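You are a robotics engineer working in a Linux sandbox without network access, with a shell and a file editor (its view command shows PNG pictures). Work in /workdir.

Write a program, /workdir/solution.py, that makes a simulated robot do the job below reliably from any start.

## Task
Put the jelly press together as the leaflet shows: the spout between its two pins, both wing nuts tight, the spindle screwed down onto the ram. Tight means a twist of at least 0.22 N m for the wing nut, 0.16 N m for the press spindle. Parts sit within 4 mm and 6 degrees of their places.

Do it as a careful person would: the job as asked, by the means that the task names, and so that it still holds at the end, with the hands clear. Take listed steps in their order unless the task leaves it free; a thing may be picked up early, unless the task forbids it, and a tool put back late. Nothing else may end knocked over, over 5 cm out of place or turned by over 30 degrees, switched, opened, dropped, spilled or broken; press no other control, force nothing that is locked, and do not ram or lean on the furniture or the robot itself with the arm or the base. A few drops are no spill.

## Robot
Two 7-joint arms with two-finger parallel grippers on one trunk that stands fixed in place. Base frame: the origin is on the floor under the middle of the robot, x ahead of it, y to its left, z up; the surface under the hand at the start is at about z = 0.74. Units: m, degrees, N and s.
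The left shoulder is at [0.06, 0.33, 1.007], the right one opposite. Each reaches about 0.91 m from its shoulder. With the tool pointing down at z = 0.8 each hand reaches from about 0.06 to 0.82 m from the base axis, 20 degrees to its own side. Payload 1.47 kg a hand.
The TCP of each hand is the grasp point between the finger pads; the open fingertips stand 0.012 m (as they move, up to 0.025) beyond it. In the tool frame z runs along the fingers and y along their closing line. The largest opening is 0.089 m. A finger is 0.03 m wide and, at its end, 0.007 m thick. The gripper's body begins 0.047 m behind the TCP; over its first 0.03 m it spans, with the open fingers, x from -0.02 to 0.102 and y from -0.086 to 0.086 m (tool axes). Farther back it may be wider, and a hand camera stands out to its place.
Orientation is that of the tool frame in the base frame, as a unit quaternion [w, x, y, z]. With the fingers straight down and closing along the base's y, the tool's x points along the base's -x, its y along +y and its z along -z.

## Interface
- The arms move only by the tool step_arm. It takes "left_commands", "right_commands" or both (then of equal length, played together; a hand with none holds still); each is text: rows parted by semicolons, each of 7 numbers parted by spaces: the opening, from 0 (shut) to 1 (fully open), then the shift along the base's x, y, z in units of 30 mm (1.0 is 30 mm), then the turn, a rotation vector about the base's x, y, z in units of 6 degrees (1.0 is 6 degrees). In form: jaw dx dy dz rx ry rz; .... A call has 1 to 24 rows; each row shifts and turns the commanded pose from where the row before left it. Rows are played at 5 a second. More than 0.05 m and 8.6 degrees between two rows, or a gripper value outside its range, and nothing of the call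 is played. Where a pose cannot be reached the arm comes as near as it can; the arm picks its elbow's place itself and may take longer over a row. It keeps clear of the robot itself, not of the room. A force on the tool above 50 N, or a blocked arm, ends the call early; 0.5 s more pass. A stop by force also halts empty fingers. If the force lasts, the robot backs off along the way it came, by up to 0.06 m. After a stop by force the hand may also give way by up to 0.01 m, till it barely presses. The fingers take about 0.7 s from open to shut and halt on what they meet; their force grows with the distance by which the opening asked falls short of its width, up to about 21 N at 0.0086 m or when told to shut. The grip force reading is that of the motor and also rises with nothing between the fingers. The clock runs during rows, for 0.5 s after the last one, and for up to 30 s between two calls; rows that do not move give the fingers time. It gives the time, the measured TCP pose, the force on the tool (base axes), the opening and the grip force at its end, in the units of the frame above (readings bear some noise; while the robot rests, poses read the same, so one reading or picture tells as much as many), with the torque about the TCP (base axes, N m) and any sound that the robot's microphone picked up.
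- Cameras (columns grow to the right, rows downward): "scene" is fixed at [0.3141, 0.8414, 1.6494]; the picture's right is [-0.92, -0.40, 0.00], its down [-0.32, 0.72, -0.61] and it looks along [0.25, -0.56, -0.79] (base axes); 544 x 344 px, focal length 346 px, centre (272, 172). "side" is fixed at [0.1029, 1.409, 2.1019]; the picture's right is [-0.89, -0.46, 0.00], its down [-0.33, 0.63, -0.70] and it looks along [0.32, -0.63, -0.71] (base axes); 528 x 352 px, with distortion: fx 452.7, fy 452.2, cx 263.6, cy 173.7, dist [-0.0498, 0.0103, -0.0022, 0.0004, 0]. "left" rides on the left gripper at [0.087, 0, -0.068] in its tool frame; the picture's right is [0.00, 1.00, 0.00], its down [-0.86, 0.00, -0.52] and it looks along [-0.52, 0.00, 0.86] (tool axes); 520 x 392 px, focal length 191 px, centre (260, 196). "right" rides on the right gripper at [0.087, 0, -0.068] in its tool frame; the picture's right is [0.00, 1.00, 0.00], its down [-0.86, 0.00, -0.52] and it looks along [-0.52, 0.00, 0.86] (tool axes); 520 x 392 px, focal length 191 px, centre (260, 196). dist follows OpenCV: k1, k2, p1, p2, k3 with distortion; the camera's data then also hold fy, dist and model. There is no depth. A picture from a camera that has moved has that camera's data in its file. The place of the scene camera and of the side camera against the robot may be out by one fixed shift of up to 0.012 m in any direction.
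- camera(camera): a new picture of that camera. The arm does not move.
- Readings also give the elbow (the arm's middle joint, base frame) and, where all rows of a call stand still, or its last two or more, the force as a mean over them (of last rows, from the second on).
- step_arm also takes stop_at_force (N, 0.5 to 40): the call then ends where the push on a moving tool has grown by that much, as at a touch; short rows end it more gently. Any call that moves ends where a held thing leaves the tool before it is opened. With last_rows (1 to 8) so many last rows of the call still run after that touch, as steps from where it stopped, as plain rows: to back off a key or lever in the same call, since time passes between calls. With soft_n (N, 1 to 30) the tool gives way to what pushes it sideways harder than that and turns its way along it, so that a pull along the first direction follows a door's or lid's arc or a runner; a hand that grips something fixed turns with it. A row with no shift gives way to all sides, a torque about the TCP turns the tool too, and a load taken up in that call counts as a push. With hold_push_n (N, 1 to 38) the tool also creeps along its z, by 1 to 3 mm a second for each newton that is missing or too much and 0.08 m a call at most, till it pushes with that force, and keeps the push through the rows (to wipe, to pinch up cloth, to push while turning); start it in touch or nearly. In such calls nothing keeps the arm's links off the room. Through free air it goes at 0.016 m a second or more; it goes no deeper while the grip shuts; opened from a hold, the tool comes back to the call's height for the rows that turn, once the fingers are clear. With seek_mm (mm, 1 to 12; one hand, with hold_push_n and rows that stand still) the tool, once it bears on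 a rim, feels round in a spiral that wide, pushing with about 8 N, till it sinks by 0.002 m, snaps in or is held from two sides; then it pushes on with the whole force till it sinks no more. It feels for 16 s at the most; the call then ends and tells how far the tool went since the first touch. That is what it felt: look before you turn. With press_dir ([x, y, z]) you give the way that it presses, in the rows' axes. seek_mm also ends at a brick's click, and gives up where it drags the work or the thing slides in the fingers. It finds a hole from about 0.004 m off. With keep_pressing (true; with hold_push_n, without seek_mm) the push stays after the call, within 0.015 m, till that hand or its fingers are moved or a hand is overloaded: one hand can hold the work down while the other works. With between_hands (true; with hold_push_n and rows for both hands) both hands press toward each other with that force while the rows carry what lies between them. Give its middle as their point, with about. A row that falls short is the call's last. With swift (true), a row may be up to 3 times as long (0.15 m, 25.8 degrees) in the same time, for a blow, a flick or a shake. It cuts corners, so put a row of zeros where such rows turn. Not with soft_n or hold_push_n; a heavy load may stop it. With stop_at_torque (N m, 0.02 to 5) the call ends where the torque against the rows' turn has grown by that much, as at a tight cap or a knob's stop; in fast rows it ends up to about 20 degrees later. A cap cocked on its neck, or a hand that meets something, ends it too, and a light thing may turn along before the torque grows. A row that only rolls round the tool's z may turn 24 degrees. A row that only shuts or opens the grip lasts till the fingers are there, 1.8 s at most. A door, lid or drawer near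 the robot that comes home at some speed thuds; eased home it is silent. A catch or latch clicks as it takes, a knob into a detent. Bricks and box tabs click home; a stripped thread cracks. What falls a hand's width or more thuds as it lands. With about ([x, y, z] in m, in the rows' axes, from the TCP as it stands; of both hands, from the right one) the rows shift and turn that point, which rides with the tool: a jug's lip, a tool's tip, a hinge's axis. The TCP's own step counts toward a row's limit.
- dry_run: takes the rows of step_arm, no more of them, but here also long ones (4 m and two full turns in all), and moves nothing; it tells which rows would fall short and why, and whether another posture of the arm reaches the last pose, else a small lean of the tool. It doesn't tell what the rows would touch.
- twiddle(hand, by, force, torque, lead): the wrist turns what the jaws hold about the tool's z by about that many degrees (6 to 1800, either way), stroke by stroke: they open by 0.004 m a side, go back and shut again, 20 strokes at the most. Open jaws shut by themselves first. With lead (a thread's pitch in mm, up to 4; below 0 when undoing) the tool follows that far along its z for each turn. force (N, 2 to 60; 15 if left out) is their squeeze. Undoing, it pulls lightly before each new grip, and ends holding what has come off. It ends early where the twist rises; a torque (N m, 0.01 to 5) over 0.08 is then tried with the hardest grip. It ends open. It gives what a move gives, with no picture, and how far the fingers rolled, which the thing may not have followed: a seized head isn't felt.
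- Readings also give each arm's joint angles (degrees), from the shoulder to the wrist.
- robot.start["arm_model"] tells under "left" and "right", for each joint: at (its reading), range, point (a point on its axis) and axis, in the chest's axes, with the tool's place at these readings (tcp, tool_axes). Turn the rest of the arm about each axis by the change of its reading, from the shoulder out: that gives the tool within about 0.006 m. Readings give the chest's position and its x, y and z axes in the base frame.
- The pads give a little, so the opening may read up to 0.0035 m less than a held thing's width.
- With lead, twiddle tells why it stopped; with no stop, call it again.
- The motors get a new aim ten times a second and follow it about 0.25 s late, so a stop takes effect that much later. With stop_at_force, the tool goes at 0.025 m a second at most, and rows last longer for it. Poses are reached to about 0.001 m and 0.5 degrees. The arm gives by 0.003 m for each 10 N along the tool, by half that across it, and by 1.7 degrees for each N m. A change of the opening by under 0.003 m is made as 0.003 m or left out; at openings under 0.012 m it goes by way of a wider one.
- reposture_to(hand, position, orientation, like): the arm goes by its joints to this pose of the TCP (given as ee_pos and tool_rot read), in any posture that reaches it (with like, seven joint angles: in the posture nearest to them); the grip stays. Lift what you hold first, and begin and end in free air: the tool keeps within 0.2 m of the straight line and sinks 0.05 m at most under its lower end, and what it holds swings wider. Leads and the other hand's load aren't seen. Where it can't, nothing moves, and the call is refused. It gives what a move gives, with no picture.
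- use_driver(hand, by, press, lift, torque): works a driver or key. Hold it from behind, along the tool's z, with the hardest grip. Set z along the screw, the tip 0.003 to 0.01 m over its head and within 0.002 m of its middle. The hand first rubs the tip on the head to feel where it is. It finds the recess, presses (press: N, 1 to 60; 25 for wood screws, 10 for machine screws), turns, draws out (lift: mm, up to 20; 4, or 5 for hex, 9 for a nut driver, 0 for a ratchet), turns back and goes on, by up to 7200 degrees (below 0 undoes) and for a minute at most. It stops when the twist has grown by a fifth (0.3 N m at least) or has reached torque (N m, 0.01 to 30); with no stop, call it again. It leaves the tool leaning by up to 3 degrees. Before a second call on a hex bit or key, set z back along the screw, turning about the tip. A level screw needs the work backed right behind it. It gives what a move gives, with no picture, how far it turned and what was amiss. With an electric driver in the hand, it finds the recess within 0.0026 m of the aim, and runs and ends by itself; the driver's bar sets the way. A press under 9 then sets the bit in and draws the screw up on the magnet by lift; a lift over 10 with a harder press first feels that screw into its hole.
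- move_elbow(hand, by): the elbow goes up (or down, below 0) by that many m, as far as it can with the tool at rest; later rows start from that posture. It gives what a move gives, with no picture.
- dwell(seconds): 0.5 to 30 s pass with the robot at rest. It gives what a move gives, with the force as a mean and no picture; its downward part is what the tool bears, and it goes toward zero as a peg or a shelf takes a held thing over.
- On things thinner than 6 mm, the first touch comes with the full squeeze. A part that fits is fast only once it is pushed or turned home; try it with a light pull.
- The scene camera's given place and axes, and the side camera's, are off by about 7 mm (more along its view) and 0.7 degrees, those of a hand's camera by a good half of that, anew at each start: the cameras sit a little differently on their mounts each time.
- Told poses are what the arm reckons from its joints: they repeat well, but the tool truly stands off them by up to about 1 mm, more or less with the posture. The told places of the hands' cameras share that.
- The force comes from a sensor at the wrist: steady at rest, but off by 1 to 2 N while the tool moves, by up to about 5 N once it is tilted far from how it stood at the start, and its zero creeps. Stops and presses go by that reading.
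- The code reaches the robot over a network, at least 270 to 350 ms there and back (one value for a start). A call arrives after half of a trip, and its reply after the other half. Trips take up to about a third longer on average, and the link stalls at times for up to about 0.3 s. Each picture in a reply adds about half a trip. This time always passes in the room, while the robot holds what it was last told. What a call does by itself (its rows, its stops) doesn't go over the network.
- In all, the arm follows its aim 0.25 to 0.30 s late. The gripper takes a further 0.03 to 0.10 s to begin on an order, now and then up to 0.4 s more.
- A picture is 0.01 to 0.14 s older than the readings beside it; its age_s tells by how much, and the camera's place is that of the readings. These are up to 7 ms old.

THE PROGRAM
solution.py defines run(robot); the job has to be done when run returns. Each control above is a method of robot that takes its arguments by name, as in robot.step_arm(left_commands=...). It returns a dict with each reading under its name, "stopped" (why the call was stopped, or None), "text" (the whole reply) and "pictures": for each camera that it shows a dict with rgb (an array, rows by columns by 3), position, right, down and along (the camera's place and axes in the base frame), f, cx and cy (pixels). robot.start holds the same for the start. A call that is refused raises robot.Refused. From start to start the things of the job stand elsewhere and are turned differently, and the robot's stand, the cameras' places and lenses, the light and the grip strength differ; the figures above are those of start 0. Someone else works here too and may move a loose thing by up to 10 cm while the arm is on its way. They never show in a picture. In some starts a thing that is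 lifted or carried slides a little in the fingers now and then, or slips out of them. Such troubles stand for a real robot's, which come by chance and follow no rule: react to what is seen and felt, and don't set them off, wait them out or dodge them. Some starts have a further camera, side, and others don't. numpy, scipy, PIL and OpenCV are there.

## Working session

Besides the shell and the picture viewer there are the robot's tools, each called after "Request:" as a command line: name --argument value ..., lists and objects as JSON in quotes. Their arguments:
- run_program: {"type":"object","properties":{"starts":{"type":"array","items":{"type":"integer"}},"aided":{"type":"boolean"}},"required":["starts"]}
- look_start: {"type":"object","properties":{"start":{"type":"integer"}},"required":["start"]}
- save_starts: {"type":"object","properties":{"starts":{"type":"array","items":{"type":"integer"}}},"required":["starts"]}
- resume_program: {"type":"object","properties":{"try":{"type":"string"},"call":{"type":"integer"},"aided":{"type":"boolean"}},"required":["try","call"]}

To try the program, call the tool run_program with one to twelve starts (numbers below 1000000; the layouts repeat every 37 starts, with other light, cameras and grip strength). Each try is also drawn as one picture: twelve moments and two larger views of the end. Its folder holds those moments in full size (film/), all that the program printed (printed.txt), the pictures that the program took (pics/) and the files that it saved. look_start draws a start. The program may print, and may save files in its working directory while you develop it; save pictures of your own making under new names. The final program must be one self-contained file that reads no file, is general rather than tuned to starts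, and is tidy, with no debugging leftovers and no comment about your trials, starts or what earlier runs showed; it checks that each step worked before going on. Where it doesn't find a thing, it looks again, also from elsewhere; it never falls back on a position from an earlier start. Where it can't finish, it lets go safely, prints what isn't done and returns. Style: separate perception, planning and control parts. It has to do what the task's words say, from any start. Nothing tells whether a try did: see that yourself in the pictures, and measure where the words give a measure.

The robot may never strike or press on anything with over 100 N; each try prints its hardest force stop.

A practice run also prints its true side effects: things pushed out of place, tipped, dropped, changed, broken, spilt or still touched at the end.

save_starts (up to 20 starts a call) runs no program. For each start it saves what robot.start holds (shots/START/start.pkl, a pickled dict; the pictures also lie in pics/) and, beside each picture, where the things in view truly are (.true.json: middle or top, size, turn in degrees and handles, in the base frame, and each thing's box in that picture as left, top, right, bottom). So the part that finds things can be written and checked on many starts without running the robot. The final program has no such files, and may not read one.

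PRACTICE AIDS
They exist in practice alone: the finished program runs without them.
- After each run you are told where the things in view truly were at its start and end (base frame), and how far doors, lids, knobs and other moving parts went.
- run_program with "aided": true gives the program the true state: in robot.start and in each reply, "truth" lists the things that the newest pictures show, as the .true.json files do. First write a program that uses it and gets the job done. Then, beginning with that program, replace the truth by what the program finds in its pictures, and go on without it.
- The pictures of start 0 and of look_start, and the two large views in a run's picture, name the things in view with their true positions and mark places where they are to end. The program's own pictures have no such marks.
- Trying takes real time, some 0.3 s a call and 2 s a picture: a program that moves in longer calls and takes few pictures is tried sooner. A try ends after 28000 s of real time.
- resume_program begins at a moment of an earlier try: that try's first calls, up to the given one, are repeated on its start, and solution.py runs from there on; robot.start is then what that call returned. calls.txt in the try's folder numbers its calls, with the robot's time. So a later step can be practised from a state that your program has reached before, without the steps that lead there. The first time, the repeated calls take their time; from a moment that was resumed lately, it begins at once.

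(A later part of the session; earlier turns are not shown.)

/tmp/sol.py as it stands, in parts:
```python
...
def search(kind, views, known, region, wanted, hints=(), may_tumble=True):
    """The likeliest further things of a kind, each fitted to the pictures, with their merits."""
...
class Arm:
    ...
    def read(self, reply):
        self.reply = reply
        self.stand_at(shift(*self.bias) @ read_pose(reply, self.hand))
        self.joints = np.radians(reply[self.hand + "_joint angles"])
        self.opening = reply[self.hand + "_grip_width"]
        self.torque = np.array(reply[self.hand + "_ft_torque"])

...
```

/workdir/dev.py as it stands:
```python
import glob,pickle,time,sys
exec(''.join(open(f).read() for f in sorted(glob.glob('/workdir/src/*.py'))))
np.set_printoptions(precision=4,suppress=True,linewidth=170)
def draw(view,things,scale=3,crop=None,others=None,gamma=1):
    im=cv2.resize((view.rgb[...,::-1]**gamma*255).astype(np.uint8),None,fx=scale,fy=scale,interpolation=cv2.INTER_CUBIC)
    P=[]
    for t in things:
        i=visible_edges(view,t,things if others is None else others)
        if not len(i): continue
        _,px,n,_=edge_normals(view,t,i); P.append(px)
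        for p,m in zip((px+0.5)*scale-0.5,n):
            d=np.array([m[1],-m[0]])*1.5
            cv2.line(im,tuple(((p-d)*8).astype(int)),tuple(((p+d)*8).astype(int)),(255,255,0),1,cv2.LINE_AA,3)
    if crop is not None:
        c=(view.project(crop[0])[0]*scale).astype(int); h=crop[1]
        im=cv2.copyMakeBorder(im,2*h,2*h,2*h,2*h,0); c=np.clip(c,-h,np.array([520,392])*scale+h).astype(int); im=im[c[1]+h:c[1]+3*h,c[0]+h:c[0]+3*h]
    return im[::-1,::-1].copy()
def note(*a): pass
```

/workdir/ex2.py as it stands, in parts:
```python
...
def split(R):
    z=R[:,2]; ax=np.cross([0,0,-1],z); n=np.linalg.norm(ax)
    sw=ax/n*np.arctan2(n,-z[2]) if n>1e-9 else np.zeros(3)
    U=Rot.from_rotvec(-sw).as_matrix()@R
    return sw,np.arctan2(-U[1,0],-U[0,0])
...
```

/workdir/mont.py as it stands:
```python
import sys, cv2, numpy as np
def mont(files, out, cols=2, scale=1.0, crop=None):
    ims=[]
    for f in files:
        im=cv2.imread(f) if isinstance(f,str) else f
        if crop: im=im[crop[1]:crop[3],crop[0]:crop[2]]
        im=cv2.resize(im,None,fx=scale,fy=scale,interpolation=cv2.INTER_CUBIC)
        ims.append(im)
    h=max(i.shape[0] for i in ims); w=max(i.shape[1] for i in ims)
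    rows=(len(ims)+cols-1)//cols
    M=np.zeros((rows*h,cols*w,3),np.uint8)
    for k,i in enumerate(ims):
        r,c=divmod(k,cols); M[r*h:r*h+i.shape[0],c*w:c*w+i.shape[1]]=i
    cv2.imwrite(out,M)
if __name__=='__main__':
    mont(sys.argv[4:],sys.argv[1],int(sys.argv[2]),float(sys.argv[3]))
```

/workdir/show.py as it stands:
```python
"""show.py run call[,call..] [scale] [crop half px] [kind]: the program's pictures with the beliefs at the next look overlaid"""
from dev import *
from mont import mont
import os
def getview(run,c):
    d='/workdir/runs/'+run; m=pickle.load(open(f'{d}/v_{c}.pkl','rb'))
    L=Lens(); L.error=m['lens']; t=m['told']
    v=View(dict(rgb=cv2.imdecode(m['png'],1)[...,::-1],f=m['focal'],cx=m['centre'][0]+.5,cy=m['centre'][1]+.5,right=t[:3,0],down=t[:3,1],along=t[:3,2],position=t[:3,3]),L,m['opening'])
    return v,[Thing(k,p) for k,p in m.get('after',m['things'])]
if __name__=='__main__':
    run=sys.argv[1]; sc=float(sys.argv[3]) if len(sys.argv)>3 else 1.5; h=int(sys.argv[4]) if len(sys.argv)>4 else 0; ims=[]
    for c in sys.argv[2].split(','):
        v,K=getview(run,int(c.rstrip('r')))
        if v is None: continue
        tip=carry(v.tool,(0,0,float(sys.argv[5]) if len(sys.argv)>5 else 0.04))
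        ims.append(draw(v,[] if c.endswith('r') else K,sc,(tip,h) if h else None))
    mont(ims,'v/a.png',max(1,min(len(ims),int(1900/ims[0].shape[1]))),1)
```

```bash
cd /workdir && cat src/g_grips.py
```

```text
# =============================================================================================
# Planning: grips, seats and transfers
# =============================================================================================

# Where a part can be pinched: a point between the pads, the closing line, the part's width there,
# how far below the point the fingers reach, and whether the pads meet only a small spot.
Pinch = namedtuple("Pinch", "point axis width depth price spot")
# The tool's pose in the part's frame once it holds it, and as the fingers begin to close.
Grip = namedtuple("Grip", "pose closing width price")
Take = namedtuple("Take", "hand thing grip opening")


def pinches(point, axis, width, depths, price=0.0, degrees=(0,), spot=False):
    """Pinches in some turns about the part's z, each dearer the less deep the fingers reach."""
    return [Pinch(carry(turn(Z * angle * DEG), MM * np.array(point)),
                  carry(turn(Z * angle * DEG), axis), width * MM, depth * MM, price + 0.2 * k, spot)
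            for angle in degrees for k, depth in enumerate(depths)]


RUN_UP = 5 * MM           # how far behind a part the fingers come down to push it
LEANS = np.radians([0, 10, -10, 20, -20, 27, -27, 35, -35, 45, -45, 55, -55])
SIDES, ROUND_ABOUT = range(0, 360, 40), range(0, 180, 15)
PINCHES = {
    "pan": pinches((89.4, 0, 13), X, 6, [8.8], 0, range(40, 321, 20)),
    "ring": pinches((56, 0, 13), X, 24, [11, 3.5], 0, SIDES),
    "stave": [pinch for height, price in ((66, 0), (48, 0.1), (30, 0.4), (14, 0.5))
              for pinch in pinches((0, 0, height), Y, 11.8, [11, -3], price)
              + pinches((0, 0, height), X, 30.6, [5, 1, -2.7], price + 0.05)]
    + pinches((0, 0, 87), Y, 6, [8, 3], 0.2) + pinches((0, 0, 87), X, 27, [8, 3], 0.2),
    "hoop": pinches((62.2, 0, 12), X, 4.4, [10, 3.5], 0, SIDES),
    "ram": pinches((0, 0, 80), X, 31.2, [14, 6], 0, ROUND_ABOUT),
    "yoke": pinches((0, 0, 8), Y, 34.8, [7]),
    "washer": (pinches((0, 0, 2), X, 21.8, [4.5], 0, ROUND_ABOUT, spot=True)
               + pinches((0, 0, 2), X, 21.8, [1.3], 1.5, ROUND_ABOUT, spot=True)),
    "nut": (pinches((0, 0, 17), Y, 3.4, [4])
            + pinches((0, 0, 18.5), X, 44.6, [5.3, 3.8], 0.3, spot=True)
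            + pinches((0, 0, 11), Z, 22.2, [5, 2], 0.2) + pinches((0, 0, 6), Z, 12.2, [-2.5], 0.6)
            + pinches((0, 0, 9), X, 45, [2], 0.8)),
    "spindle": (pinches((0, 0, 67.3), Y, 49.5, [8], 0, (0, 60, 120))
                + pinches((0, 0, 67.3), X, 53, [12], 0.2, (0, 60, 120))
                + pinches((0, 0, 67.3), Z, 14.6, [-8], 0.2)
                + pinches((0, 0, 42), X, 11.6, [8], 0.4, range(0, 180, 30))),
}


def grips(kind, pose):
    """The grips on a part in a pose, from above or leaning about the closing line.

    Where that line slopes, the tool either slopes with it or stays level; then the pads turn the
    part into line, unless they meet only a spot of it. A wide part may jam as it turns.
    """
    found, back = [], inverse(pose)
    for pinch in PINCHES[kind]:
        point, axis = carry(pose, pinch.point), pose[:3, :3] @ pinch.axis
        slope = np.arcsin(np.clip(axis[2], -1, 1))
        if abs(slope) > 55 * DEG:
            continue
        down = unit(axis[2] * axis - Z)
        aside = np.cross(axis, down)
        for lean, flip in itertools.product(LEANS[:-2] if pinch.spot else LEANS, (1, -1)):
            along, rise = np.cos(lean) * down + np.sin(lean) * aside, 0.015 * abs(np.sin(lean))
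            offset = rise
            if pinch.spot:
                offset = 0.015 * np.cos(lean) - 1.2 * pinch.depth * np.tan(45 * DEG - abs(lean))
            tip = point + (pinch.depth - rise) * down + np.sign(lean) * offset * aside
            tool = shift(*tip - finger_length(pinch.width) * along)
            tool[:3, :3] = np.c_[np.cross(flip * axis, along), flip * axis, along]
            price = (pinch.price + 3 * pinch.spot * max(abs(lean) - 15 * DEG, 0)
                     + 0.5 * (kind == "spindle" and hides_foot(kind, back @ tool)))
            if abs(slope) < 27 * DEG:
                found.append(Grip(back @ tool, back @ tool, pinch.width, price))
            if 4 * DEG < abs(slope) < (20 if pinch.spot or pinch.width > 0.04 else 55) * DEG:
                level = back @ turned_about(point, aside * slope) @ tool
                held = level if pinch.spot else back @ tool
                found.append(Grip(held, level, pinch.width, price + abs(slope)))
    return found


def tipping(kind, tool):
    """The poses, in its own frame, through which a part in a tool is tipped to be carried.

    The pan hangs with its far side down; held level, its weight would pry the fingers apart.
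    """
    near = unit(origin(tool) * (1, 1, 0))
    far = near * (SHAPES[kind].corners @ near).min()
    angles = np.arange(0, 36 if kind == "pan" else 1, 5) * DEG
    return [turned_about(far, np.cross(near, Z) * angle) for angle in angles]


# How a part goes in: on what it sits, and where; its height over its seat when it may first
# touch, and when it is let go; how far it is turned so that its thread takes; the widest grip
# that guides it well enough.
Fitting = namedtuple("Fitting", "base spots entry release twist widest", defaults=(0, 0, WIDEST))
FITTINGS = {
    "stand": Fitting("stand", [np.eye(4)], 0),
    "pan": Fitting("stand", [place(0, 0, PLATE, -90 * DEG)], 11 * MM),
    "ring": Fitting("pan", [shift(z=4 * MM)], 8 * MM),
    "stave": Fitting("ring", [turn(Z * NINTH * k) @ place(SOCKET, 0, 4 * MM, 90 * DEG)
                              for k in range(9)], 14 * MM),
    "hoop": Fitting("ring", [shift(z=81.5 * MM)], 18 * MM, 11.5 * MM),
    "ram": Fitting("ring", [shift(z=18 * MM)], 81.3 * MM),
    "yoke": Fitting("stand", [shift(z=POST_TOP)], 30 * MM),
    "washer": Fitting("stand", [shift(x, 0, POST_TOP + 16 * MM) for x in (POST, -POST)],
                      14 * MM, 4 * MM),
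    "nut": Fitting("washer", [shift(z=11 * MM)], 3 * MM, twist=45 * DEG, widest=10 * MM),
    "spindle": Fitting("yoke", [shift(z=19 * MM)], 3 * MM, twist=45 * DEG),
}

# How a threaded part is driven home: its pitch and its travel; the height on it at which the
# fingertips work and their opening as they drive and as they go back; the angle of a stroke, and
# how much of it is play; the twist, in N m, that it is given.
Thread = namedtuple("Thread", "pitch travel height drive back stroke play twist")
THREADS = {
    "nut": Thread(1.25 * MM, 7.4 * MM, 8 * MM, 23 * MM, 55 * MM, 190 * DEG, 10 * DEG, 0.38),
    "spindle": Thread(5 * MM, 24.5 * MM, 58 * MM, 0, 60 * MM, 240 * DEG, 0, 0.3),
}


class Seat(namedtuple("Seat", "base local entry release twist widest", defaults=(0, 0, 0, WIDEST))):
    """A place for a part, in the frame of the thing that takes it, or on the table."""

    @property
    def pose(self):
        return self.base.pose @ self.local if self.base else self.local

    def turned(self, motion):
        return self._replace(local=self.local @ motion)


def seats_for(world, kind):
    """All places for the parts of a kind."""
    base, spots, *fitting = FITTINGS[kind]
    return [Seat(thing, spot, *fitting) for thing in world.every(base) for spot in spots]


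def seat_under(world, thing):
    """The seat in which a part sits, or on whose thread it runs; or None."""
    symmetry = KINDS[thing.kind].symmetry
    for seat in seats_for(world, thing.kind):
        off = inverse(seat.pose) @ thing.pose
        if seat.twist:
            off[2, 3] -= np.clip(off[2, 3], -THREADS[thing.kind].travel - 2 * MM, 0)
        turned = 0 if seat.twist or not symmetry else wrap(yaw_of(off), 2 * np.pi / symmetry)
        if norm(origin(off)) < 3.5 * MM and max(tilt_of(off), abs(turned)) < 5.5 * DEG:
            return seat
    return None


def driving_pose(chain, point, yaw):
    """The tool's pose with its fingertips round a point, leaning no more than the reach asks."""
    outward = np.cross(-Z, unit((point - chain.shoulder) * (1, 1, 0)))
    for lean in np.arange(0, 25) * DEG:
        tool = tool_pose(point + 0.008 * Z, yaw, outward * lean) @ shift(z=-0.017)
        if chain.stretch(tool) < LONGEST_ARM - 2 * MM:
            return tool
    return None


def pusher(chain, thing, way, yaw, aside, height):
    """The tool's pose with its shut fingers just behind a part that they are to push; or None."""
    points, back = thing.cloud, way * (thing.shape.radius + 0.025)
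    spot = (thing.middle - back + aside * np.cross(Z, way)) * (1, 1, 0)
    tool = driving_pose(chain, spot + (points[:, 2].min() + height) * Z, azimuth(way) + yaw)
    if tool is None:
        return None
    share = Thing("hand", tool, gripper(0)).entry(points, points - back, 0).min()
    return shift(*back * share - way * RUN_UP) @ tool if share < 1 else None


def cheapest(options, extra):
    """Go through (least cost, option) pairs by their full cost, finding extra costs as needed."""
    waiting = []
    for count, (least, option) in enumerate(sorted(options, key=lambda pair: pair[0])):
        while waiting and waiting[0][0] <= least:
            yield heapq.heappop(waiting)[2]
        cost = least + extra(*option)
        if cost < np.inf:
            heapq.heappush(waiting, (cost, count, option))
    yield from (option for *_, option in sorted(waiting))


def crowding(gap):
    return np.inf if gap < 0.6 * MM else max(0.0, 1 - gap / (6 * MM)) ** 2


def column_gap(room, tool, opening, height=0.06):
    """The clearance of a hand that comes straight down to a pose."""
    gap = lowest(tool, opening) - TABLE + 5.3 * MM
    if gap < 5.3 * MM:
        return 0
    for lift in np.arange(0, height + MM, 0.015):
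        gap = min(gap, room.gap(gripper(opening), raised(tool, lift), 6 * MM))
        if gap < 0:
            break
    return gap


def approach(room, thing, grip):
    """The opening with which to come down on a thing, and the cost of how close that is."""
    tool, options = thing.pose @ grip.closing, []
    if (gripper(grip.width + 3 * MM).gap(carry(inverse(grip.pose), thing.shape.cloud), MM) < 0
            or room.gap(gripper(grip.width), tool, MM) < -1.5 * MM):
        return 0, np.inf
    for margin in (11 * MM, 7 * MM, 4 * MM, 2.5 * MM):
        opening = max(grip.width + 2 * margin, 0.013)
        cost = crowding(column_gap(room, tool, opening)) + 2 * crowding(margin - MM)
        cost += 9 * (column_gap(Room(thing.cloud), raised(tool, MM), opening, 0.02) < 0.6 * MM)
        options.append((cost, -opening))
        if cost == 0:
            break
    cost, opening = min(options)
    sight = np.linspace(origin(raised(tool, 0.03) @ CAMERA_ON_TOOL), thing.middle, 30)[:-4]
    hidden = room.tree.query(sight, distance_upper_bound=6 * MM)[0].min() < np.inf
    return -opening, cost + 0.3 * hidden if cost < 9 else np.inf


def parting(width):
    """The opening with which a part is let go."""
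    return max(width + 7 * MM, 0.013)


def put_efforts(chain, grip, goals, seat, most_lean):
    """How awkward it is to bring a gripped part to each of some poses, fitted like a seat.

    A part is never let go with one finger under it.
    """
    efforts = chain.effort(shift(z=seat.entry + 5 * MM) @ goals @ grip.pose)
    if seat.twist:
        efforts = np.maximum(efforts, chain.effort(goals @ turn(-Z * seat.twist) @ grip.pose))
    tools = goals @ grip.pose
    allowed = (lean_of(tools) < most_lean) & (abs(tools[:, 2, 1]) < 0.45)
    return np.where(allowed & (grip.width < seat.widest), efforts, np.inf)


def put_crowding(room, grip, seat):
    tool = raised(seat.pose, seat.release) @ grip.pose
    return crowding(column_gap(room, tool, parting(grip.width)))


def tipping_cost(room, chain, kind, pose, grip):
    tools = [pose @ tip @ grip.pose for tip in tipping(kind, grip.pose)[1:]]
    return max((chain.effort(tool) - lean_of(tool)
                + crowding(room.gap(gripper(grip.width), tool) / 3) for tool in tools), default=0)


class Planner:
    """Chooses the hand, the grip and the place for each move of a part."""

    def __init__(self, world, chains):
        self.world, self.chains, self.failed = world, chains, []

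    def distrust(self, tool, width):
        """The cost of a grip's likeness to those that have just failed."""
        likeness = [int(width == other_width) + int(apart(tool, other)[1] < 25 * DEG)
                    for other, other_width in self.failed]
        return 0.25 * sum(likeness) if likeness.count(2) < 3 else np.inf

    def room(self, *without, balls=()):
        clouds = [thing.cloud for thing in self.world.besides(*without)]
        return Room(np.vstack([np.zeros((0, 3))] + clouds), balls)

    def next_seat(self, kind):
        """The next place for a part of a kind, in each of the turns that it may have there.

        Places at the end of the arms' reach come first, then those that are close to a post.
        """
        def urgency(seat):
            tool = tool_pose(origin(seat.pose) + 0.1 * Z, 0)
            stretch = min(chain.stretch(tool) for chain in self.chains.values())
            return max(stretch, LONGEST_ARM), abs(carry(inverse(stand.pose), origin(seat.pose))[0])

        (stand,), taken = self.world.every("stand"), self.world.fitted(kind)
        seat = max((seat for seat in seats_for(self.world, kind) if all(
            norm((origin(seat.pose) - origin(other.pose))[:2]) > 0.015 for other in taken)),
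            key=urgency)
        turns = 24 if seat.twist else KINDS[kind].symmetry or 12
        return [seat.turned(turn(Z * 2 * np.pi * k / turns)) for k in range(turns)]

    def transfers(self, things, seats, most_lean, prices=0):
        """Takes, each with a seat, by which a thing gets to one of the seats; the best first."""
        if not seats:
            return
        rooms = {thing: self.room(thing) for thing in things}
        goals, options = np.array([seat.pose for seat in seats]), []
        for thing in things:
            ways = prices + 0.3 * norm(goals[:, :3, 3] - origin(thing.pose))
            for grip, (hand, chain) in itertools.product(grips(thing.kind, thing.pose),
                                                         self.chains.items()):
                tool = thing.pose @ grip.closing
                pick = chain.effort(tool) + grip.price + self.distrust(tool, grip.width)
                if pick < np.inf:
                    costs = pick + ways + put_efforts(chain, grip, goals, seats[0], most_lean)
                    options += [(costs[i], (hand, thing, grip, seats[i]))
                                for i in np.argsort(costs)[:6] if costs[i] < np.inf]
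        approaches = {}

        def extra(hand, thing, grip, seat):
            room, ends = rooms[thing], (thing.pose, raised(seat.pose, seat.entry))
            if id(grip) not in approaches:
                approaches[id(grip)] = approach(room, thing, grip)
            if approaches[id(grip)][1] == np.inf:
                return np.inf
            return approaches[id(grip)][1] + put_crowding(room, grip, seat) + sum(
                tipping_cost(room, self.chains[hand], thing.kind, end, grip) for end in ends)

        for hand, thing, grip, seat in cheapest(options, extra):
            yield Take(hand, thing, grip, approaches[id(grip)][0]), seat

    def direct(self, things, most_lean):
        """Transfers of one of some parts straight to its seat."""
        kind = things[0].kind
        things = [thing for thing in things if kind == "spindle" or tilt_of(thing.pose) < 30 * DEG]
        return self.transfers(things, self.next_seat(kind), most_lean)

    def relays(self, thing, most_lean, chain, shunned):
        """Transfers of a part to a place on the table from which an arm can take it to its seat.

        It is tipped away from the robot if it has to be laid down. Squat parts may be set down
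        tilted, as they right themselves.
        """
        rest = rests_of(thing.moved(turn(Y * 10 * DEG) @ thing.pose))[0]
        room, finals = self.room(thing), self.next_seat(thing.kind)
        goals, onward = np.array([seat.pose for seat in finals]), []
        for grip in grips(thing.kind, rest):
            efforts = put_efforts(chain, grip, goals, finals[0], most_lean)
            costs = (efforts[i] + put_crowding(room, grip, finals[i])
                     for i in np.argsort(efforts)[:6] if efforts[i] < np.inf)
            onward.append((grip, chain, next((cost for cost in costs if cost < np.inf), np.inf)))
        places, prices = self.waiting_places(thing, rest, onward, shunned)
        steps = {"nut": 3, "ram": 2, "washer": 4}.get(thing.kind, 0) * lying(thing)
        tilts, drop = 12 * DEG * np.arange(-steps, steps + 1), 4 * MM * (thing.kind in SMALL)
        rests = [resting(thing.shape, X * tilt) @ rest for tilt in tilts]
        seats = [Seat(None, pose @ rest, drop, drop) for pose in places for rest in rests]
        return self.transfers([thing], seats, np.pi, (prices[:, None] + abs(tilts)).ravel())

    def detours(self, thing):
        """Transfers of a lying part to a place where it lies free and can be stood up."""
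        seats, prices = [], []
        for rest in rests_of(thing)[1:]:
            onward = [(grip, chain, lean_of(grip.pose)) for grip in grips(thing.kind, rest)
                      if lean_of(grip.pose) < 70 * DEG for chain in self.chains.values()]
            places, more = self.waiting_places(thing, rest, onward)
            seats += [Seat(None, pose @ rest, 8 * MM, 8 * MM) for pose in places]
            prices += list(more)
        return self.transfers([thing], seats, np.pi, np.array(prices))

    def waiting_places(self, thing, rest, onward, shunned=()):
        """Free places at which a part at rest can be taken by a grip that goes on, with costs."""
        places, prices = self.free_places(thing, rest)
        best, alone = np.full(len(places), np.inf), Thing(thing.kind, raised(rest, TABLE))
        for grip, chain, cost in onward:
            if cost < np.inf and approach(Room([]), alone, grip)[1] < np.inf:
                best = np.minimum(best, chain.effort(places @ rest @ grip.pose) + grip.price + cost)
        for pose in shunned:
            best[norm(places[:, :2, 3] - origin(pose)[:2]) < 0.1] = np.inf
        return places[best < np.inf], (prices + best)[best < np.inf]

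    def free_places(self, thing, rest):
        """Poses on the table with room for a part, and the cost of how crowded each is."""
        outline = self.world.outline
        cells = grid(outline.min(0), outline.max(0), 0.025).reshape(-1, 3)
        extent = norm(carry(rest, thing.shape.corners)[:, :2]).max()
        points = np.vstack([other.cloud for other in self.world.besides(thing)])
        gaps = cKDTree(points[:, :2]).query(cells[:, :2])[0] - extent
        edge = depth_inside(outline, cells) - extent
        reach = np.max([norm(cells - chain.shoulder) for chain in self.chains.values()], 0)
        prices = 8 * np.maximum(0.07 - gaps, 0) + 8 * np.maximum(0.07 - edge, 0)
        usable = np.flatnonzero((gaps > 0.015) & (edge > 0.02) & (reach < 1.15))
        angles = np.arange(0, 360, 20) * DEG
        places = [place(*cells[i], angle) for i in usable for angle in angles]
        return np.reshape(places, (-1, 4, 4)), np.repeat(prices[usable], len(angles))

    def push(self, thing):
        """A hand's place behind a low, hemmed-in part and the shift that frees it; or None."""
        room, options = self.room(thing), []
        for (price, move), (hand, chain), yaw, aside, height in itertools.product(
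                self.ways_out(thing), self.chains.items(), np.arange(4) * np.pi / 2,
                (0, 6 * MM, -6 * MM), (2.5 * MM, 10 * MM)):
            tool = pusher(chain, thing, unit(move), yaw, aside, height)
            if tool is not None and room.gap(gripper(0), tool, 2 * MM) > MM:
                cost = price + chain.effort(tool) + 30 * (abs(aside) + height)
                options.append((cost, (hand, tool, move + unit(move) * RUN_UP)))

        def extra(hand, tool, move):
            return crowding(column_gap(self.room(), tool, 0)) + max(
                self.chains[hand].effort(pose) + crowding(room.gap(gripper(0), pose, 6 * MM))
                for pose in glide(tool, shift(*move) @ tool, step=0.01))

        for hand, tool, move in cheapest([pair for pair in options if pair[0] < np.inf], extra):
            grip = inverse(thing.pose) @ tool
            return Take(hand, thing, Grip(grip, grip, 0, 0), 0), move
        return None

    def ways_out(self, thing):
        """Free level shifts that give a low part clearly more room, each with its cost."""
        others, points = self.world.besides(thing), thing.cloud[::1 + len(thing.cloud) // 300]
        around, tree = self.room(thing).points, cKDTree(points[:, :2])
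        around = around[(norm(around - thing.middle) < 0.3)
                        & (around[:, 2] > points[:, 2].min() + 2 * MM)]

        def crowd(move):
            gaps = tree.query((around - move)[:, :2], distance_upper_bound=0.03)[0]
            return np.sum(np.maximum(0.03 - gaps, 0))

        now = crowd(0 * Z)
        for way in circle(0.2, 72) if now and points[:, 2].max() < TABLE + 0.06 else ():
            shares = np.min([other.entry(points, points + way, -1.5 * MM) for other in others], 0)
            moves = np.arange(0.1, shares[shares > 0].min(initial=1), 0.1)[:, None] * way
            costs = [crowd(move) / now + 2.5 * norm(move)
                     + (depth_inside(self.world.outline, points + move).min() < 0.03)
                     for move in moves]
            if min(costs, default=1) < 0.9:
                yield min(costs), moves[np.argmin(costs)]
```

```bash
cd /workdir && cat src/i_hands.py
```

```text
# =============================================================================================
# Control: looking, taking and putting
# =============================================================================================


# Offsets to try when a part doesn't go in, in units of its clearance.
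FEELERS = [np.zeros(2)] + [radius * heading(angle * DEG)[:2] for radius, angles in (
    (1, (90, 270, 0, 180)), (1.5, (45, 135, 225, 315)), (2, (0, 180, 90, 270)),
    (2.5, (30, 150, 210, 330)), (3, (0, 180, 90, 270, 60, 120, 240, 300))) for angle in angles]


class Hands:
    """Both arms, at work among the things of a world."""

    def __init__(self, robot):
        self.world = World()
        self.arms = {hand: Arm(robot, hand) for hand in HANDS}
        self.chains = {hand: arm.chain for hand, arm in self.arms.items()}
        self.planner = Planner(self.world, self.chains)
        self.parked, self.misses = set(), 0

    def room(self, arm, *without):
        return self.planner.room(arm.held, *without, balls=arm.chain.balls(arm.joints)[:7])

    def route(self, arm, goal):
        return find_route(arm.chain, arm.joints, arm.tool, goal, self.room(arm),
                          max(arm.opening, arm.jaw), arm.load)

    def go(self, arm, goal, stay_above=False):
        route = self.route(arm, goal)
        if route is None and not arm.held:
            arm.set_jaw(arm.jaw)
            route = self.route(arm, goal)
        if route is None:
            raise Setback(f"the {arm.hand} hand finds no clear way")
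        arm.travel(route.across)
        if not stay_above:
            arm.travel(route.down, stop_at_force=10)

    def rise_to(self, arm, goals):
        """Go to over the first of some poses to which there is a route; tell whether there is."""
        for goal in goals:
            route = self.route(arm, arm.chain.pulled_in(goal))
            if route:
                arm.travel(route.across)
                return True
        return False

    def relax(self, arm):
        """Set an empty hand upright, or else draw it back; undo the roll that the arm gathered."""
        if arm.held:
            return
        if lean_of(arm.tool) > 30 * DEG:
            inward = (arm.chain.shoulder - origin(arm.tool)) * (1, 1, 0)
            upright = tool_pose(origin(arm.tool), azimuth(inward))
            self.rise_to(arm, [raised(upright, height) for height in (0.04, 0.08, 0.14, 0.2)]
                         + [shift(*inward * share) @ arm.tool for share in (0.3, 0.2, 0.1)])
        rolled = abs(arm.joints[2]) > 35 * DEG or abs(arm.joints[4]) > 90 * DEG
        if rolled and self.rise_to(arm, [raised(arm.tool, max(SURVEY_HEIGHT - arm.tool[2, 3], 0))]):
            joints = arm.chain.elbow_up(arm.tool)
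            if joints is not None:
                arm.reposture(joints)
                note("relaxed", arm.hand, np.degrees(arm.joints).round())

    def park(self, arm):
        if arm.hand not in self.parked:
            self.relax(arm)
            self.go(arm, parking(arm.chain))
            self.relax(arm)
            self.parked.add(arm.hand)

    def use(self, hand):
        """One arm, with the other out of its way."""
        for other in self.arms.values():
            if other.hand != hand:
                self.park(other)
        self.parked.discard(hand)
        return self.arms[hand]

    def tour(self, stops):
        """Pictures from some hands and poses, in a handy order."""
        def detour(stop):
            hand, tool = stop
            return 9 * (hand in self.parked) + np.dot(apart(self.arms[hand].tool, tool), (1, 0.2))

        views, stops = [], list(stops)
        while stops:
            hand, tool = stops.pop(np.argmin([detour(stop) for stop in stops]))
            arm = self.use(hand)
            self.relax(arm)
            arm.jaw = arm.jaw if arm.held else WIDEST
            route = self.route(arm, tool)
            if route:
                arm.travel(route.across + route.down)
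                views.append(arm.look())
        return views

    def look_round(self, point, height, count, hands=HANDS):
        chains = {hand: self.chains[hand] for hand in hands}
        return self.tour(views_round(chains, self.planner.room(), point, height, count))

    def survey(self, views):
        """Pictures that, with the given ones, show all of the table that is within reach."""
        for count in (6, 9):
            if not self.world.things:
                self.world.outline = table_outline(views)
            outline = self.world.outline
            if outline is None:
                raise Trouble("the table is not in sight")
            cells = grid(outline.min(0), outline.max(0), 0.04)
            reach = np.min([norm(cells - chain.shoulder) for chain in self.chains.values()], 0)
            cells = cells[(reach < 0.97) & (depth_inside(outline, cells) > 0)]
            views = views + self.tour(next_views(self.chains, views, cells, outline, count, 0.012))
        return views

    def look(self, arm):
        """A picture, against which the pose of a held part is checked."""
        view = arm.look()
        if arm.held:
            self.world.check_in_hand(arm.held, view)
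            arm.hold(arm.held)
        return view

    def choose(self, transfers):
        """The first of some transfers for which the arm finds its way; or None."""
        for arm in self.arms.values():
            self.relax(arm)
        barred = set()
        untried = (pair for pair in transfers if (pair[0].hand, id(pair[0].grip)) not in barred)
        for take, seat in itertools.islice(untried, 12):
            arm, tool = self.arms[take.hand], take.thing.pose @ take.grip.closing
            load = Load(take.thing.shape, inverse(take.grip.pose))
            room = self.room(arm, take.thing)
            there = find_route(arm.chain, arm.joints, arm.tool, tool, room, take.opening)
            carrying = tipping(take.thing.kind, take.grip.pose)[-1] @ take.grip.pose
            start = tool @ inverse(take.grip.pose) @ carrying
            goal = raised(seat.pose, seat.entry + 4 * MM) @ carrying
            if not there:
                barred.add((take.hand, id(take.grip)))
            elif find_route(arm.chain, there.joints, start, goal, room, take.grip.width, load):
                return take, seat
            note("no route for", take.hand, take.thing.kind, "there" if not there else "on", origin(tool), yaw_and_lean(tool)[0] / DEG, lean_of(tool) / DEG)
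        return None

    def come_over(self, take):
        """Bring a hand to just over a thing, looking on the way; tell its height over the grip."""
        arm, thing, grip = self.use(take.hand), take.thing, take.grip
        arm.jaw = take.opening
        above = thing.cloud[:, 2].max() + 0.012 - lowest(thing.pose @ grip.closing, take.opening)
        spread = FLAT if lying(thing) else freedom(thing)
        for stay_above, leniency in ((True, 0.6), (False, 0.35)):
            goal = arm.chain.pulled_in(raised(thing.pose @ grip.closing, above))
            self.go(arm, goal, stay_above)
            if not self.world.confirm(thing, self.look(arm), spread, leniency):
                raise Setback(f"the {thing.kind} is not where it was", thing)
        arm.move(arm.chain.pulled_in(raised(thing.pose @ grip.closing, above - 0.004)))
        return above

    def push(self, take, move):
        """Lower the shut fingers behind a thing and push it gently along."""
        arm, thing = self.arms[take.hand], take.thing
        note("PUSH", take.hand, thing.kind, thing.middle, move)
        above = self.come_over(take)
        if not arm.move(thing.pose @ take.grip.pose, 0.004, stop_at_force=3):
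            start = origin(arm.tool) + unit(move) * RUN_UP
            arm.nudge(move, 0.005, stop_at_force=6)
            thing.pose = shift(*(origin(arm.tool) - start) * (1, 1, 0)) @ thing.pose
            arm.nudge(-unit(move) * 3 * MM)
        arm.move(arm.chain.pulled_in(raised(arm.tool, above)), 0.008)

    def take(self, take):
        """Pick a thing up and lift it clear of what it rested on."""
        arm, thing, grip = self.arms[take.hand], take.thing, take.grip
        note("TAKE", take.hand, thing.kind, thing.middle, "tilt", round(tilt_of(thing.pose) / DEG), "lean", round(lean_of(thing.pose @ grip.closing) / DEG), "width", grip.width, "opening", take.opening)
        above = self.come_over(take)
        if self.close_on(arm, thing, grip) and self.lift(arm, thing):
            self.misses = 0
            self.look(arm)
            return arm
        self.misses += 1
        arm.set_jaw(take.opening)
        arm.move(arm.chain.pulled_in(raised(arm.tool, above)), 0.008)
        raise Setback(f"the {thing.kind} was not gripped well", thing)

    def close_on(self, arm, thing, grip):
        """Lower the fingers round a thing and shut them; tell whether they hold it as planned.

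        On low parts the fingertips go down till they touch, and at first shut only a little.
        """
        goal, is_pan = thing.pose @ grip.closing, thing.kind == "pan"
        clearance = lowest(goal, grip.width) - thing.cloud[:, 2].min()
        arm.move(goal, 0.005, stop_at_force=4)
        short = origin(arm.tool) - origin(goal)
        if norm(short[:2]) > 2.5 * MM or short[2] > (9 if is_pan else 2.5) * MM:
            return False
        if is_pan or (thing.kind in SMALL and -MM < clearance < (10 if lying(thing) else 3.5) * MM):
            arm.set_jaw(min(arm.jaw, grip.width + 7 * MM))
            arm.nudge(-Z * max(4 * MM, (clearance + 2 * MM) * lying(thing)), MM, stop_at_force=2)
            goal = raised(goal, (arm.tool[2, 3] - goal[2, 3]) * is_pan)
            arm.set_jaw(max(grip.width - 7 * MM, 0))
            if arm.opening < grip.width - 5 * MM:
                return False
        arm.set_jaw(0)
        centring = carry(inverse(arm.tool), origin(goal))[1]
        thing.pose = goal @ shift(y=-centring) @ inverse(grip.pose)
        return max(0.55 * grip.width - 3 * MM, 0.8 * MM) < arm.opening < grip.width + 3.5 * MM

    def lift(self, arm, thing):
        """Lift a gripped thing a little; tell whether it came freely."""
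        start, grip, arm.source = arm.tool, inverse(thing.pose) @ arm.tool, thing.pose
        arm.hold(thing)
        arm.travel([thing.pose @ tip @ grip for tip in tipping(thing.kind, grip)[1:]])
        if not arm.move(arm.chain.pulled_in(raised(arm.tool, 0.03)), 0.005, stop_at_force=8):
            return True
        arm.move(start, 0.005, stop_at_force=20)
        arm.hold(None)
        return False

    def aim(self, arm, seat, height):
        """The tool's pose at which its load stands at a height over a seat."""
        return raised(seat.pose, height) @ inverse(arm.load.pose)

    def sight(self, arm, seat):
        """Fit the load and the seat's base to one picture; the yoke hides too much of its base."""
        view, kind = self.look(arm), arm.held.kind
        if seat.base and kind == "washer":
            self.world.sight_studs([view], 3.5 * MM)
        elif seat.base and kind != "yoke":
            spread = ROUND if seat.base.kind == "stand" else FLAT
            if not self.world.confirm(seat.base, view, spread + UPWARD):
                raise Setback(f"the {seat.base.kind} is not where it was", seat.base)
        note("   off", carry(inverse(seat.pose), origin(arm.held.pose)) / MM, turn_vector(inverse(seat.pose) @ arm.held.pose) / DEG)

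    def hover(self, arm, seat):
        """Bring the load to just over the place where it may first touch its seat."""
        *levelling, seat = map(seat.turned, tipping(arm.held.kind, inverse(arm.load.pose)))
        self.go(arm, arm.chain.pulled_in(self.aim(arm, seat, seat.entry + 8 * MM)), stay_above=True)
        self.sight(arm, seat)
        for height in (20 * MM, 4 * MM):
            for _ in range(3):
                goal = self.aim(arm, seat, seat.entry + height)
                rise = max(arm.tool[2, 3] - goal[2, 3], 0)
                arm.move(arm.chain.pulled_in(raised(goal, rise)))
                if not arm.move(arm.chain.pulled_in(goal), 0.005, stop_at_force=4):
                    break
                arm.nudge(Z * 15 * MM)
                self.sight(arm, seat)
            else:
                raise Setback(f"something is in the way of the {arm.held.kind}", seat.base)
            self.sight(arm, seat)
        arm.move(self.aim(arm, seat, seat.entry + 4 * MM), stop_at_force=4)
        arm.travel([self.aim(arm, step, seat.entry + 4 * MM) for step in reversed(levelling)])

    def put(self, arm, seat):
        """Bring the load onto a seat and let it go."""
        self.hover(arm, seat)
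        if not (self.start_thread if seat.twist else self.feel_in)(arm, seat):
            clear = raised(arm.tool, seat.entry + 0.02)
            arm.move(arm.chain.pulled_in(clear), 0.005, stop_at_force=15)
            self.look(arm)
            raise Setback(f"the {arm.held.kind} does not go in", seat.base)
        if seat.base and arm.held.kind == "hoop":
            self.tip_down(arm, seat)
        self.let_go(arm)

    def tip_down(self, arm, seat):
        """Tip the hoop till its far side rests, with its near side well over the shoulders."""
        middle, height = origin(arm.held.pose), arm.held.pose[2, 3] - seat.pose[2, 3]
        across = (middle - carry(arm.tool, 0.02 * Z)) * (1, 1, 0)
        tip = turned_about(middle - across, np.cross(Z, unit(across)) * height / (2 * norm(across)))
        arm.move(shift(*unit(across) * 0.8 * MM) @ tip @ self.aim(arm, seat, height))

    def feel_in(self, arm, seat):
        """Lower the load, feeling for the way in with light touches; tell whether it went in."""
        def height():
            return arm.held.pose[2, 3] - seat.pose[2, 3] - seat.release

        over = self.aim(arm, seat, seat.entry + 3 * MM)
        beyond = 0 if seat.base and seat.release else seat.release + 4 * MM
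        for offset in FEELERS:
            if any(offset):
                arm.nudge(Z * 2.5 * MM)
                arm.move(raised(over, arm.tool[2, 3] - over[2, 3]) @ shift(*offset * 0.7 * MM))
            arm.nudge(-Z * (height() + beyond), 0.0015, stop_at_force=4)
            note("LEFT", height() / MM)
            if seat.entry == seat.release or height() < (seat.entry - seat.release) / 2:
                return True
        return False

    def start_thread(self, arm, seat):
        """Set the load on its thread and turn it; tell whether it then stands a light pull."""
        down = (-Z).tolist()
        for attempt, spiral in enumerate((4, 6, 8)):
            if attempt:
                self.hover(arm, seat)
            arm.nudge(-Z * 20 * MM, 0.001, stop_at_force=3)
            note("LEFT", (arm.held.pose[2, 3] - seat.pose[2, 3]) / MM)
            if attempt or arm.held.pose[2, 3] > seat.pose[2, 3]:
                arm.rows([STILL] * 3, hold_push_n=6, seek_mm=spiral, press_dir=down)
            arm.nudge(np.r_[0, 0, 0, -Z * seat.twist], hold_push_n=4, press_dir=down,
                      about=(origin(arm.held.pose) - origin(arm.tool)).tolist())
            highest = arm.tool[2, 3] + 1.5 * MM
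            if arm.nudge(Z * 20 * MM, 0.001, stop_at_force=8) and arm.tool[2, 3] < highest:
                return True
        return False

    def tighten(self, thing, seat):
        """Turn a threaded part, stroke by stroke, till it is home and takes its twist."""
        thread, tight = THREADS[thing.kind], False

        def stance(chain, wrist):
            point = carry(thing.pose, thread.height * Z)
            return driving_pose(chain, point, azimuth(point - chain.shoulder) + np.pi + wrist)

        def left():
            return thing.pose[2, 3] - seat.pose[2, 3] + thread.travel

        arm = self.use(min(HANDS, key=lambda hand: norm(thing.middle - self.chains[hand].shoulder)))
        wrist = yaw_of(thing.pose) - azimuth(thing.middle - arm.chain.shoulder)
        period = 2 * np.pi / KINDS[thing.kind].symmetry
        wrist = thread.stroke / 2 - (thread.stroke / 2 - wrist + 25 * DEG) % period + 25 * DEG
        if stance(arm.chain, wrist) is None:
            raise Trouble(f"the {thing.kind} is out of reach")
        self.relax(arm)
        arm.jaw = thread.back
        self.go(arm, raised(stance(arm.chain, wrist), 0.022))
        while left() > -2 * thread.pitch:
            if arm.move(stance(arm.chain, wrist), 0.005, stop_at_force=8):
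                break
            arm.set_jaw(thread.drive)
            if arm.opening < 0.01:
                break
            tight = self.stroke(arm, -thread.stroke / 2, thread.twist)
            turned = wrist - arm.chain.wrist_angle(arm.tool) - thread.play
            thing.pose = thing.pose @ place(0, 0, -thread.pitch * turned / (2 * np.pi), -turned)
            arm.set_jaw(thread.back)
            if tight or turned < 30 * DEG:
                break
            wrist = thread.stroke / 2
            arm.roll(-thread.stroke)
        arm.move(arm.chain.pulled_in(raised(arm.tool, 0.035)), 0.008)
        note("TIGHT", thing.kind, tight, left() / MM)
        if not tight or left() > 0.3 * thread.travel:
            raise Setback(f"the {thing.kind} is not tight", thing)

    def stroke(self, arm, end, twist):
        """Roll on to a wrist angle, slowly once it gets stiff; tell whether the twist is held."""
        def left():
            return arm.chain.wrist_angle(arm.tool) - end

        if not arm.roll(left(), 12 * DEG, stop_at_torque=0.12) and arm.torque[2] < twist:
            return False
        for _ in range(int(left() / (4 * DEG)) + 1):
            arm.roll(4 * DEG, 2 * DEG)
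            note("twist", arm.torque[2], arm.opening / MM, arm.chain.wrist_angle(arm.tool) / DEG)
            if all(arm.torque[2] > twist and not arm.rows([STILL]) for _ in range(3)):
                return True
        return False

    def put_back(self, arm):
        """Put a load back where it came from, or else down on what is under it."""
        if not arm.held and arm.jaw < arm.opening - 3 * MM:
            arm.set_jaw(arm.opening + 9 * MM)
        with contextlib.suppress(Setback):
            if arm.held:
                self.put(arm, Seat(None, arm.source, 25 * MM))
        with contextlib.suppress(Setback):
            if arm.held:
                depth = lowest(arm.tool, arm.opening, arm.load) - TABLE + 4 * MM
                arm.nudge(-Z * depth, 0.005, stop_at_force=4)
                self.let_go(arm)

    def let_go(self, arm):
        thing = arm.held
        arm.hold(None)
        arm.set_jaw(max(arm.opening + 9 * MM, 0.013))
        above = thing.cloud[:, 2].max() + 0.01 - lowest(arm.tool, arm.opening)
        arm.move(arm.chain.pulled_in(raised(arm.tool, max(above, 0.01))), 0.008)
```

```bash
cd /workdir && grep -n -i -B2 -A10 "nut" src/b_parts.py | head -120; grep -n -A28 "def finger_length" src/*.py | head -90
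```

```text
67-
68-
69:def nut_solids():
70-    rings = ((3.7, 0), (3.7, 12.2), (9, 0), (7.2, 12.2))
71-    hub = [MM * np.array([(*polygon(r, 12)[j], z) for r, z in rings for j in (i - 1, i)])
72-           for i in range(12)]
73-    wing = [(r, y, z) for r, z in ((6.4, 2.2), (20.6, 9.2), (22.5, 20.8), (14.2, 22.2), (6, 11))
74-            for y in (-1.7, 1.7)]
75-    return hub + repeated([MM * np.array(wing)], 2)
76-
77-
78-def spindle_solids():
79-    lobe = [(0, 0), (18.3, -10.6), (25.9, -3.1), (25.9, 3.1), (18.3, 10.6)]
--
106-    "yoke": Shape(yoke_solids(), 3 * MM),
107-    "washer": Shape(bored(4, 10.9, 0, 3.6, sides=16), 1.5 * MM),
108:    "nut": Shape(nut_solids(), 1.5 * MM),
109-    "spindle": Shape(spindle_solids(), 2.5 * MM),
110-    "rack": Shape(rack_solids()),
111-    "board": Shape(board_solids()),
112-}
113-
114-# The gripper, in the tool frame.
115-
116-WIDEST = 0.089
117-DOWN = np.diag([-1.0, 1.0, -1.0, 1.0])
118-
src/b_parts.py:120:def finger_length(opening):
src/b_parts.py-121-    """How far the fingertips stand beyond the TCP."""
src/b_parts.py-122-    return np.sqrt(0.055 ** 2 - (opening / 2 - 0.009) ** 2) - 0.0299
src/b_parts.py-123-
src/b_parts.py-124-
src/b_parts.py-125-@lru_cache(maxsize=None)
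src/b_parts.py-126-def gripper_shape(millimetres):
src/b_parts.py-127-    def link(half_width, corners):
src/b_parts.py-128-        return np.roll(prism(corners, -half_width, half_width), 1, axis=1)
src/b_parts.py-129-
src/b_parts.py-130-    pad, tip = millimetres / 2, finger_length(millimetres * MM) / MM
src/b_parts.py-131-    sine, cosine = (pad - 9) / 55, (tip + 29.9) / 55
src/b_parts.py-132-    knuckle = np.array([(0, 8), (44, 26.5), (50, 25), (57, 9), (55, -6), (0, -8)])
src/b_parts.py-133-    root = np.array([(4, -38), (13, -38), (19, -43), (33, -60), (30, -68), (4, -66)])
src/b_parts.py-134-    finger = [box((-15, 15), (pad, pad + 7), (tip - 8, tip)),
src/b_parts.py-135-              box((-15, 15), (pad, pad + 12.5), (tip - 46, tip - 7)), link(14, root + (pad, tip)),
src/b_parts.py-136-              link(14, [(pad + 3, tip - 46), (12, -76), (40, -85), (pad + 30, tip - 68)]),
src/b_parts.py-137-              link(10, knuckle @ [(sine, cosine), (cosine, -sine)] + (35, -92))]
src/b_parts.py-138-    body = [np.vstack([box((-22, 27), (-52, 52), (-46,)), box((-26, 32), (-54, 54), (-66,))]),
src/b_parts.py-139-            np.vstack([box((-26, 32), (-54, 54), (-66,)), box((-38, 38), (-54, 54), (-150,))]),
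src/b_parts.py-140-            lathe((41, -250), (41, -150), sides=12), box((-59, -30), (-17, 17), (-124, -79)),
src/b_parts.py-141-            box((72, 110), (-16, 16), (-101, -63)),
src/b_parts.py-142-            np.vstack([box((30, 40), (-9, 9), (-135, -105)), box((80,), (-9, 9), (-100, -75))])]
src/b_parts.py-143-    return Shape(finger + [s * (1, -1, 1) for s in finger] + body)
src/b_parts.py-144-
src/b_parts.py-145-
src/b_parts.py-146-def gripper(opening):
src/b_parts.py-147-    return gripper_shape(round(opening / MM))
src/b_parts.py-148-
```

```bash
cd /workdir && cat st5.py; grep -h "TAKE.*nut" runs/07[0-6]_*/log.txt | awk '{for(i=1;i<=NF;i++) if($i=="tilt") print $(i+1)>20?"lying":"up", "lean",$(i+3),"w",$(i+5)}' | sort | uniq -c | sort -k2,2 -k6,6 -k4,4n | head -80; python show.py 076_start555 621 2
```

```text
import glob,re,collections
S=collections.defaultdict(list)
for d in sorted(glob.glob('runs/06[5-9]*')+glob.glob('runs/07*')):
    L=open(d+'/log.txt').read().split('\n'); cur=None
    for i,l in enumerate(L):
        m=re.search(r'TAKE (\w+) (\w+) .*tilt (\d+) lean (\d+) width ([\d.]+)',l)
        if m: cur=(m[2],float(m[5]),int(m[4])); k=0
        if cur and cur[0] in('nut','spindle') and re.search(r'22x\[\s*0\.\s+0\.\s+20\.',l):
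            ok='stopped' in l
            left=[x for x in L[i-4:i] if 'LEFT' in x]; left=float(left[-1].split()[-1]) if left else None
            sk=[x for x in L[i-3:i] if 'seek_mm' in x]
            why=(re.search(r'hand\): (.*)',sk[0])[1][:38] if 'stopped' in sk[0] else 'no stop') if sk else 'no seek'
            S[cur[0],cur[1],cur[2]>5].append((ok,k,why,left,d[5:],l.split()[0])); k+=1
for key,v in sorted(S.items()):
    print(key,len(v),sum(x[0] for x in v))
    c=collections.Counter((x[2],x[0]) for x in v)
    for a,n in sorted(c.items()): print('     ',a,n)
for key,v in sorted(S.items()):
    if key[0]=='nut': print(key,[(x[4],x[5],x[3]) for x in v if not x[0]])awk: cmd. line:1: {for(i=1;i<=NF;i++) if($i=="tilt") print $(i+1)>20?"lying":"up", "lean",$(i+3),"w",$(i+5)}
awk: cmd. line:1:                                                   ^ syntax error
```

```bash
cd /workdir && cat > st6.py <<'E'
import glob,re,collections
S=collections.defaultdict(list)
for d in sorted(glob.glob('runs/0[5-7]*')):
    try: L=open(d+'/log.txt').read().split('\n')
    except: continue
    for i,l in enumerate(L):
        m=re.search(r'TAKE (\w+) nut .*tilt (\d+) lean (\d+) width ([\d.]+)',l)
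        if m:
            res='ok'
            for x in L[i+1:i+80]:
                if 'TAKE' in x or 'CHECKPOINT' in x: break
                if 'LOST' in x: res=x.split('LOST')[1].strip(); break
            S[float(m[4]), int(m[2])>20, round(int(m[3])/5)*5].append((res,d[5:]))
for k,v in sorted(S.items()):
    print(k,len(v),dict(collections.Counter(x[0] for x in v)), sorted({x[1] for x in v if x[0]!='ok'})[:4])
E
python st6.py
```

```text
(0.003, False, 0) 155 {'ok': 141, 'the nut slipped out of the fingers': 10, 'the nut was not gripped well': 1, 'the nut does not go in': 2, 'the nut is not where it was': 1} ['061_start440', '064_start408', '064_start411', '064_start416']
(0.003, False, 10) 9 {'ok': 8, 'the nut slipped out of the fingers': 1} ['076_start544']
(0.003, False, 20) 3 {'ok': 3} []
(0.003, False, 25) 10 {'the nut was not gripped well': 10} ['076_start555']
(0.012, True, 10) 1 {'the nut was not gripped well': 1} ['065_start465']
(0.012, True, 15) 1 {'ok': 1} []
(0.022, True, 0) 13 {'ok': 13} []
(0.022, True, 10) 2 {'ok': 2} []
(0.045, False, 0) 13 {'ok': 13} []
(0.045, False, 10) 1 {'ok': 1} []
(0.045, False, 20) 4 {'the nut slipped out of the fingers': 1, 'the nut does not go in': 2, 'ok': 1} ['075_start518']
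(0.045, True, 0) 3 {'ok': 3} []
(0.045, True, 10) 20 {'ok': 18, 'the nut slipped out of the fingers': 1, 'the nut was not gripped well': 1} ['061_start407', '065_start465']
(0.045, True, 15) 11 {'ok': 8, 'the nut was not gripped well': 1, 'the nut slipped out of the fingers': 2} ['064_start412', '070_start553', '075_start518']
(0.045, True, 20) 18 {'ok': 15, 'the nut slipped out of the fingers': 1, 'the nut was not gripped well': 2} ['070_start554', '075_start542']
(0.045, True, 25) 4 {'the nut slipped out of the fingers': 1, 'ok': 1, 'the nut was not gripped well': 2} ['064_start412', '065_start468', '075_start523']
(0.045, True, 30) 2 {'ok': 2} []
(0.045, True, 35) 7 {'the nut slipped out of the fingers': 1, 'the nut was not gripped well': 2, 'ok': 4} ['064_start425', '065_start465', '075_start529']
(0.045, True, 45) 3 {'ok': 2, 'the nut was not gripped well': 1} ['065_start465']
(0.045, True, 55) 5 {'the nut slipped out of the fingers': 1, 'ok': 4} ['064_start418']
```

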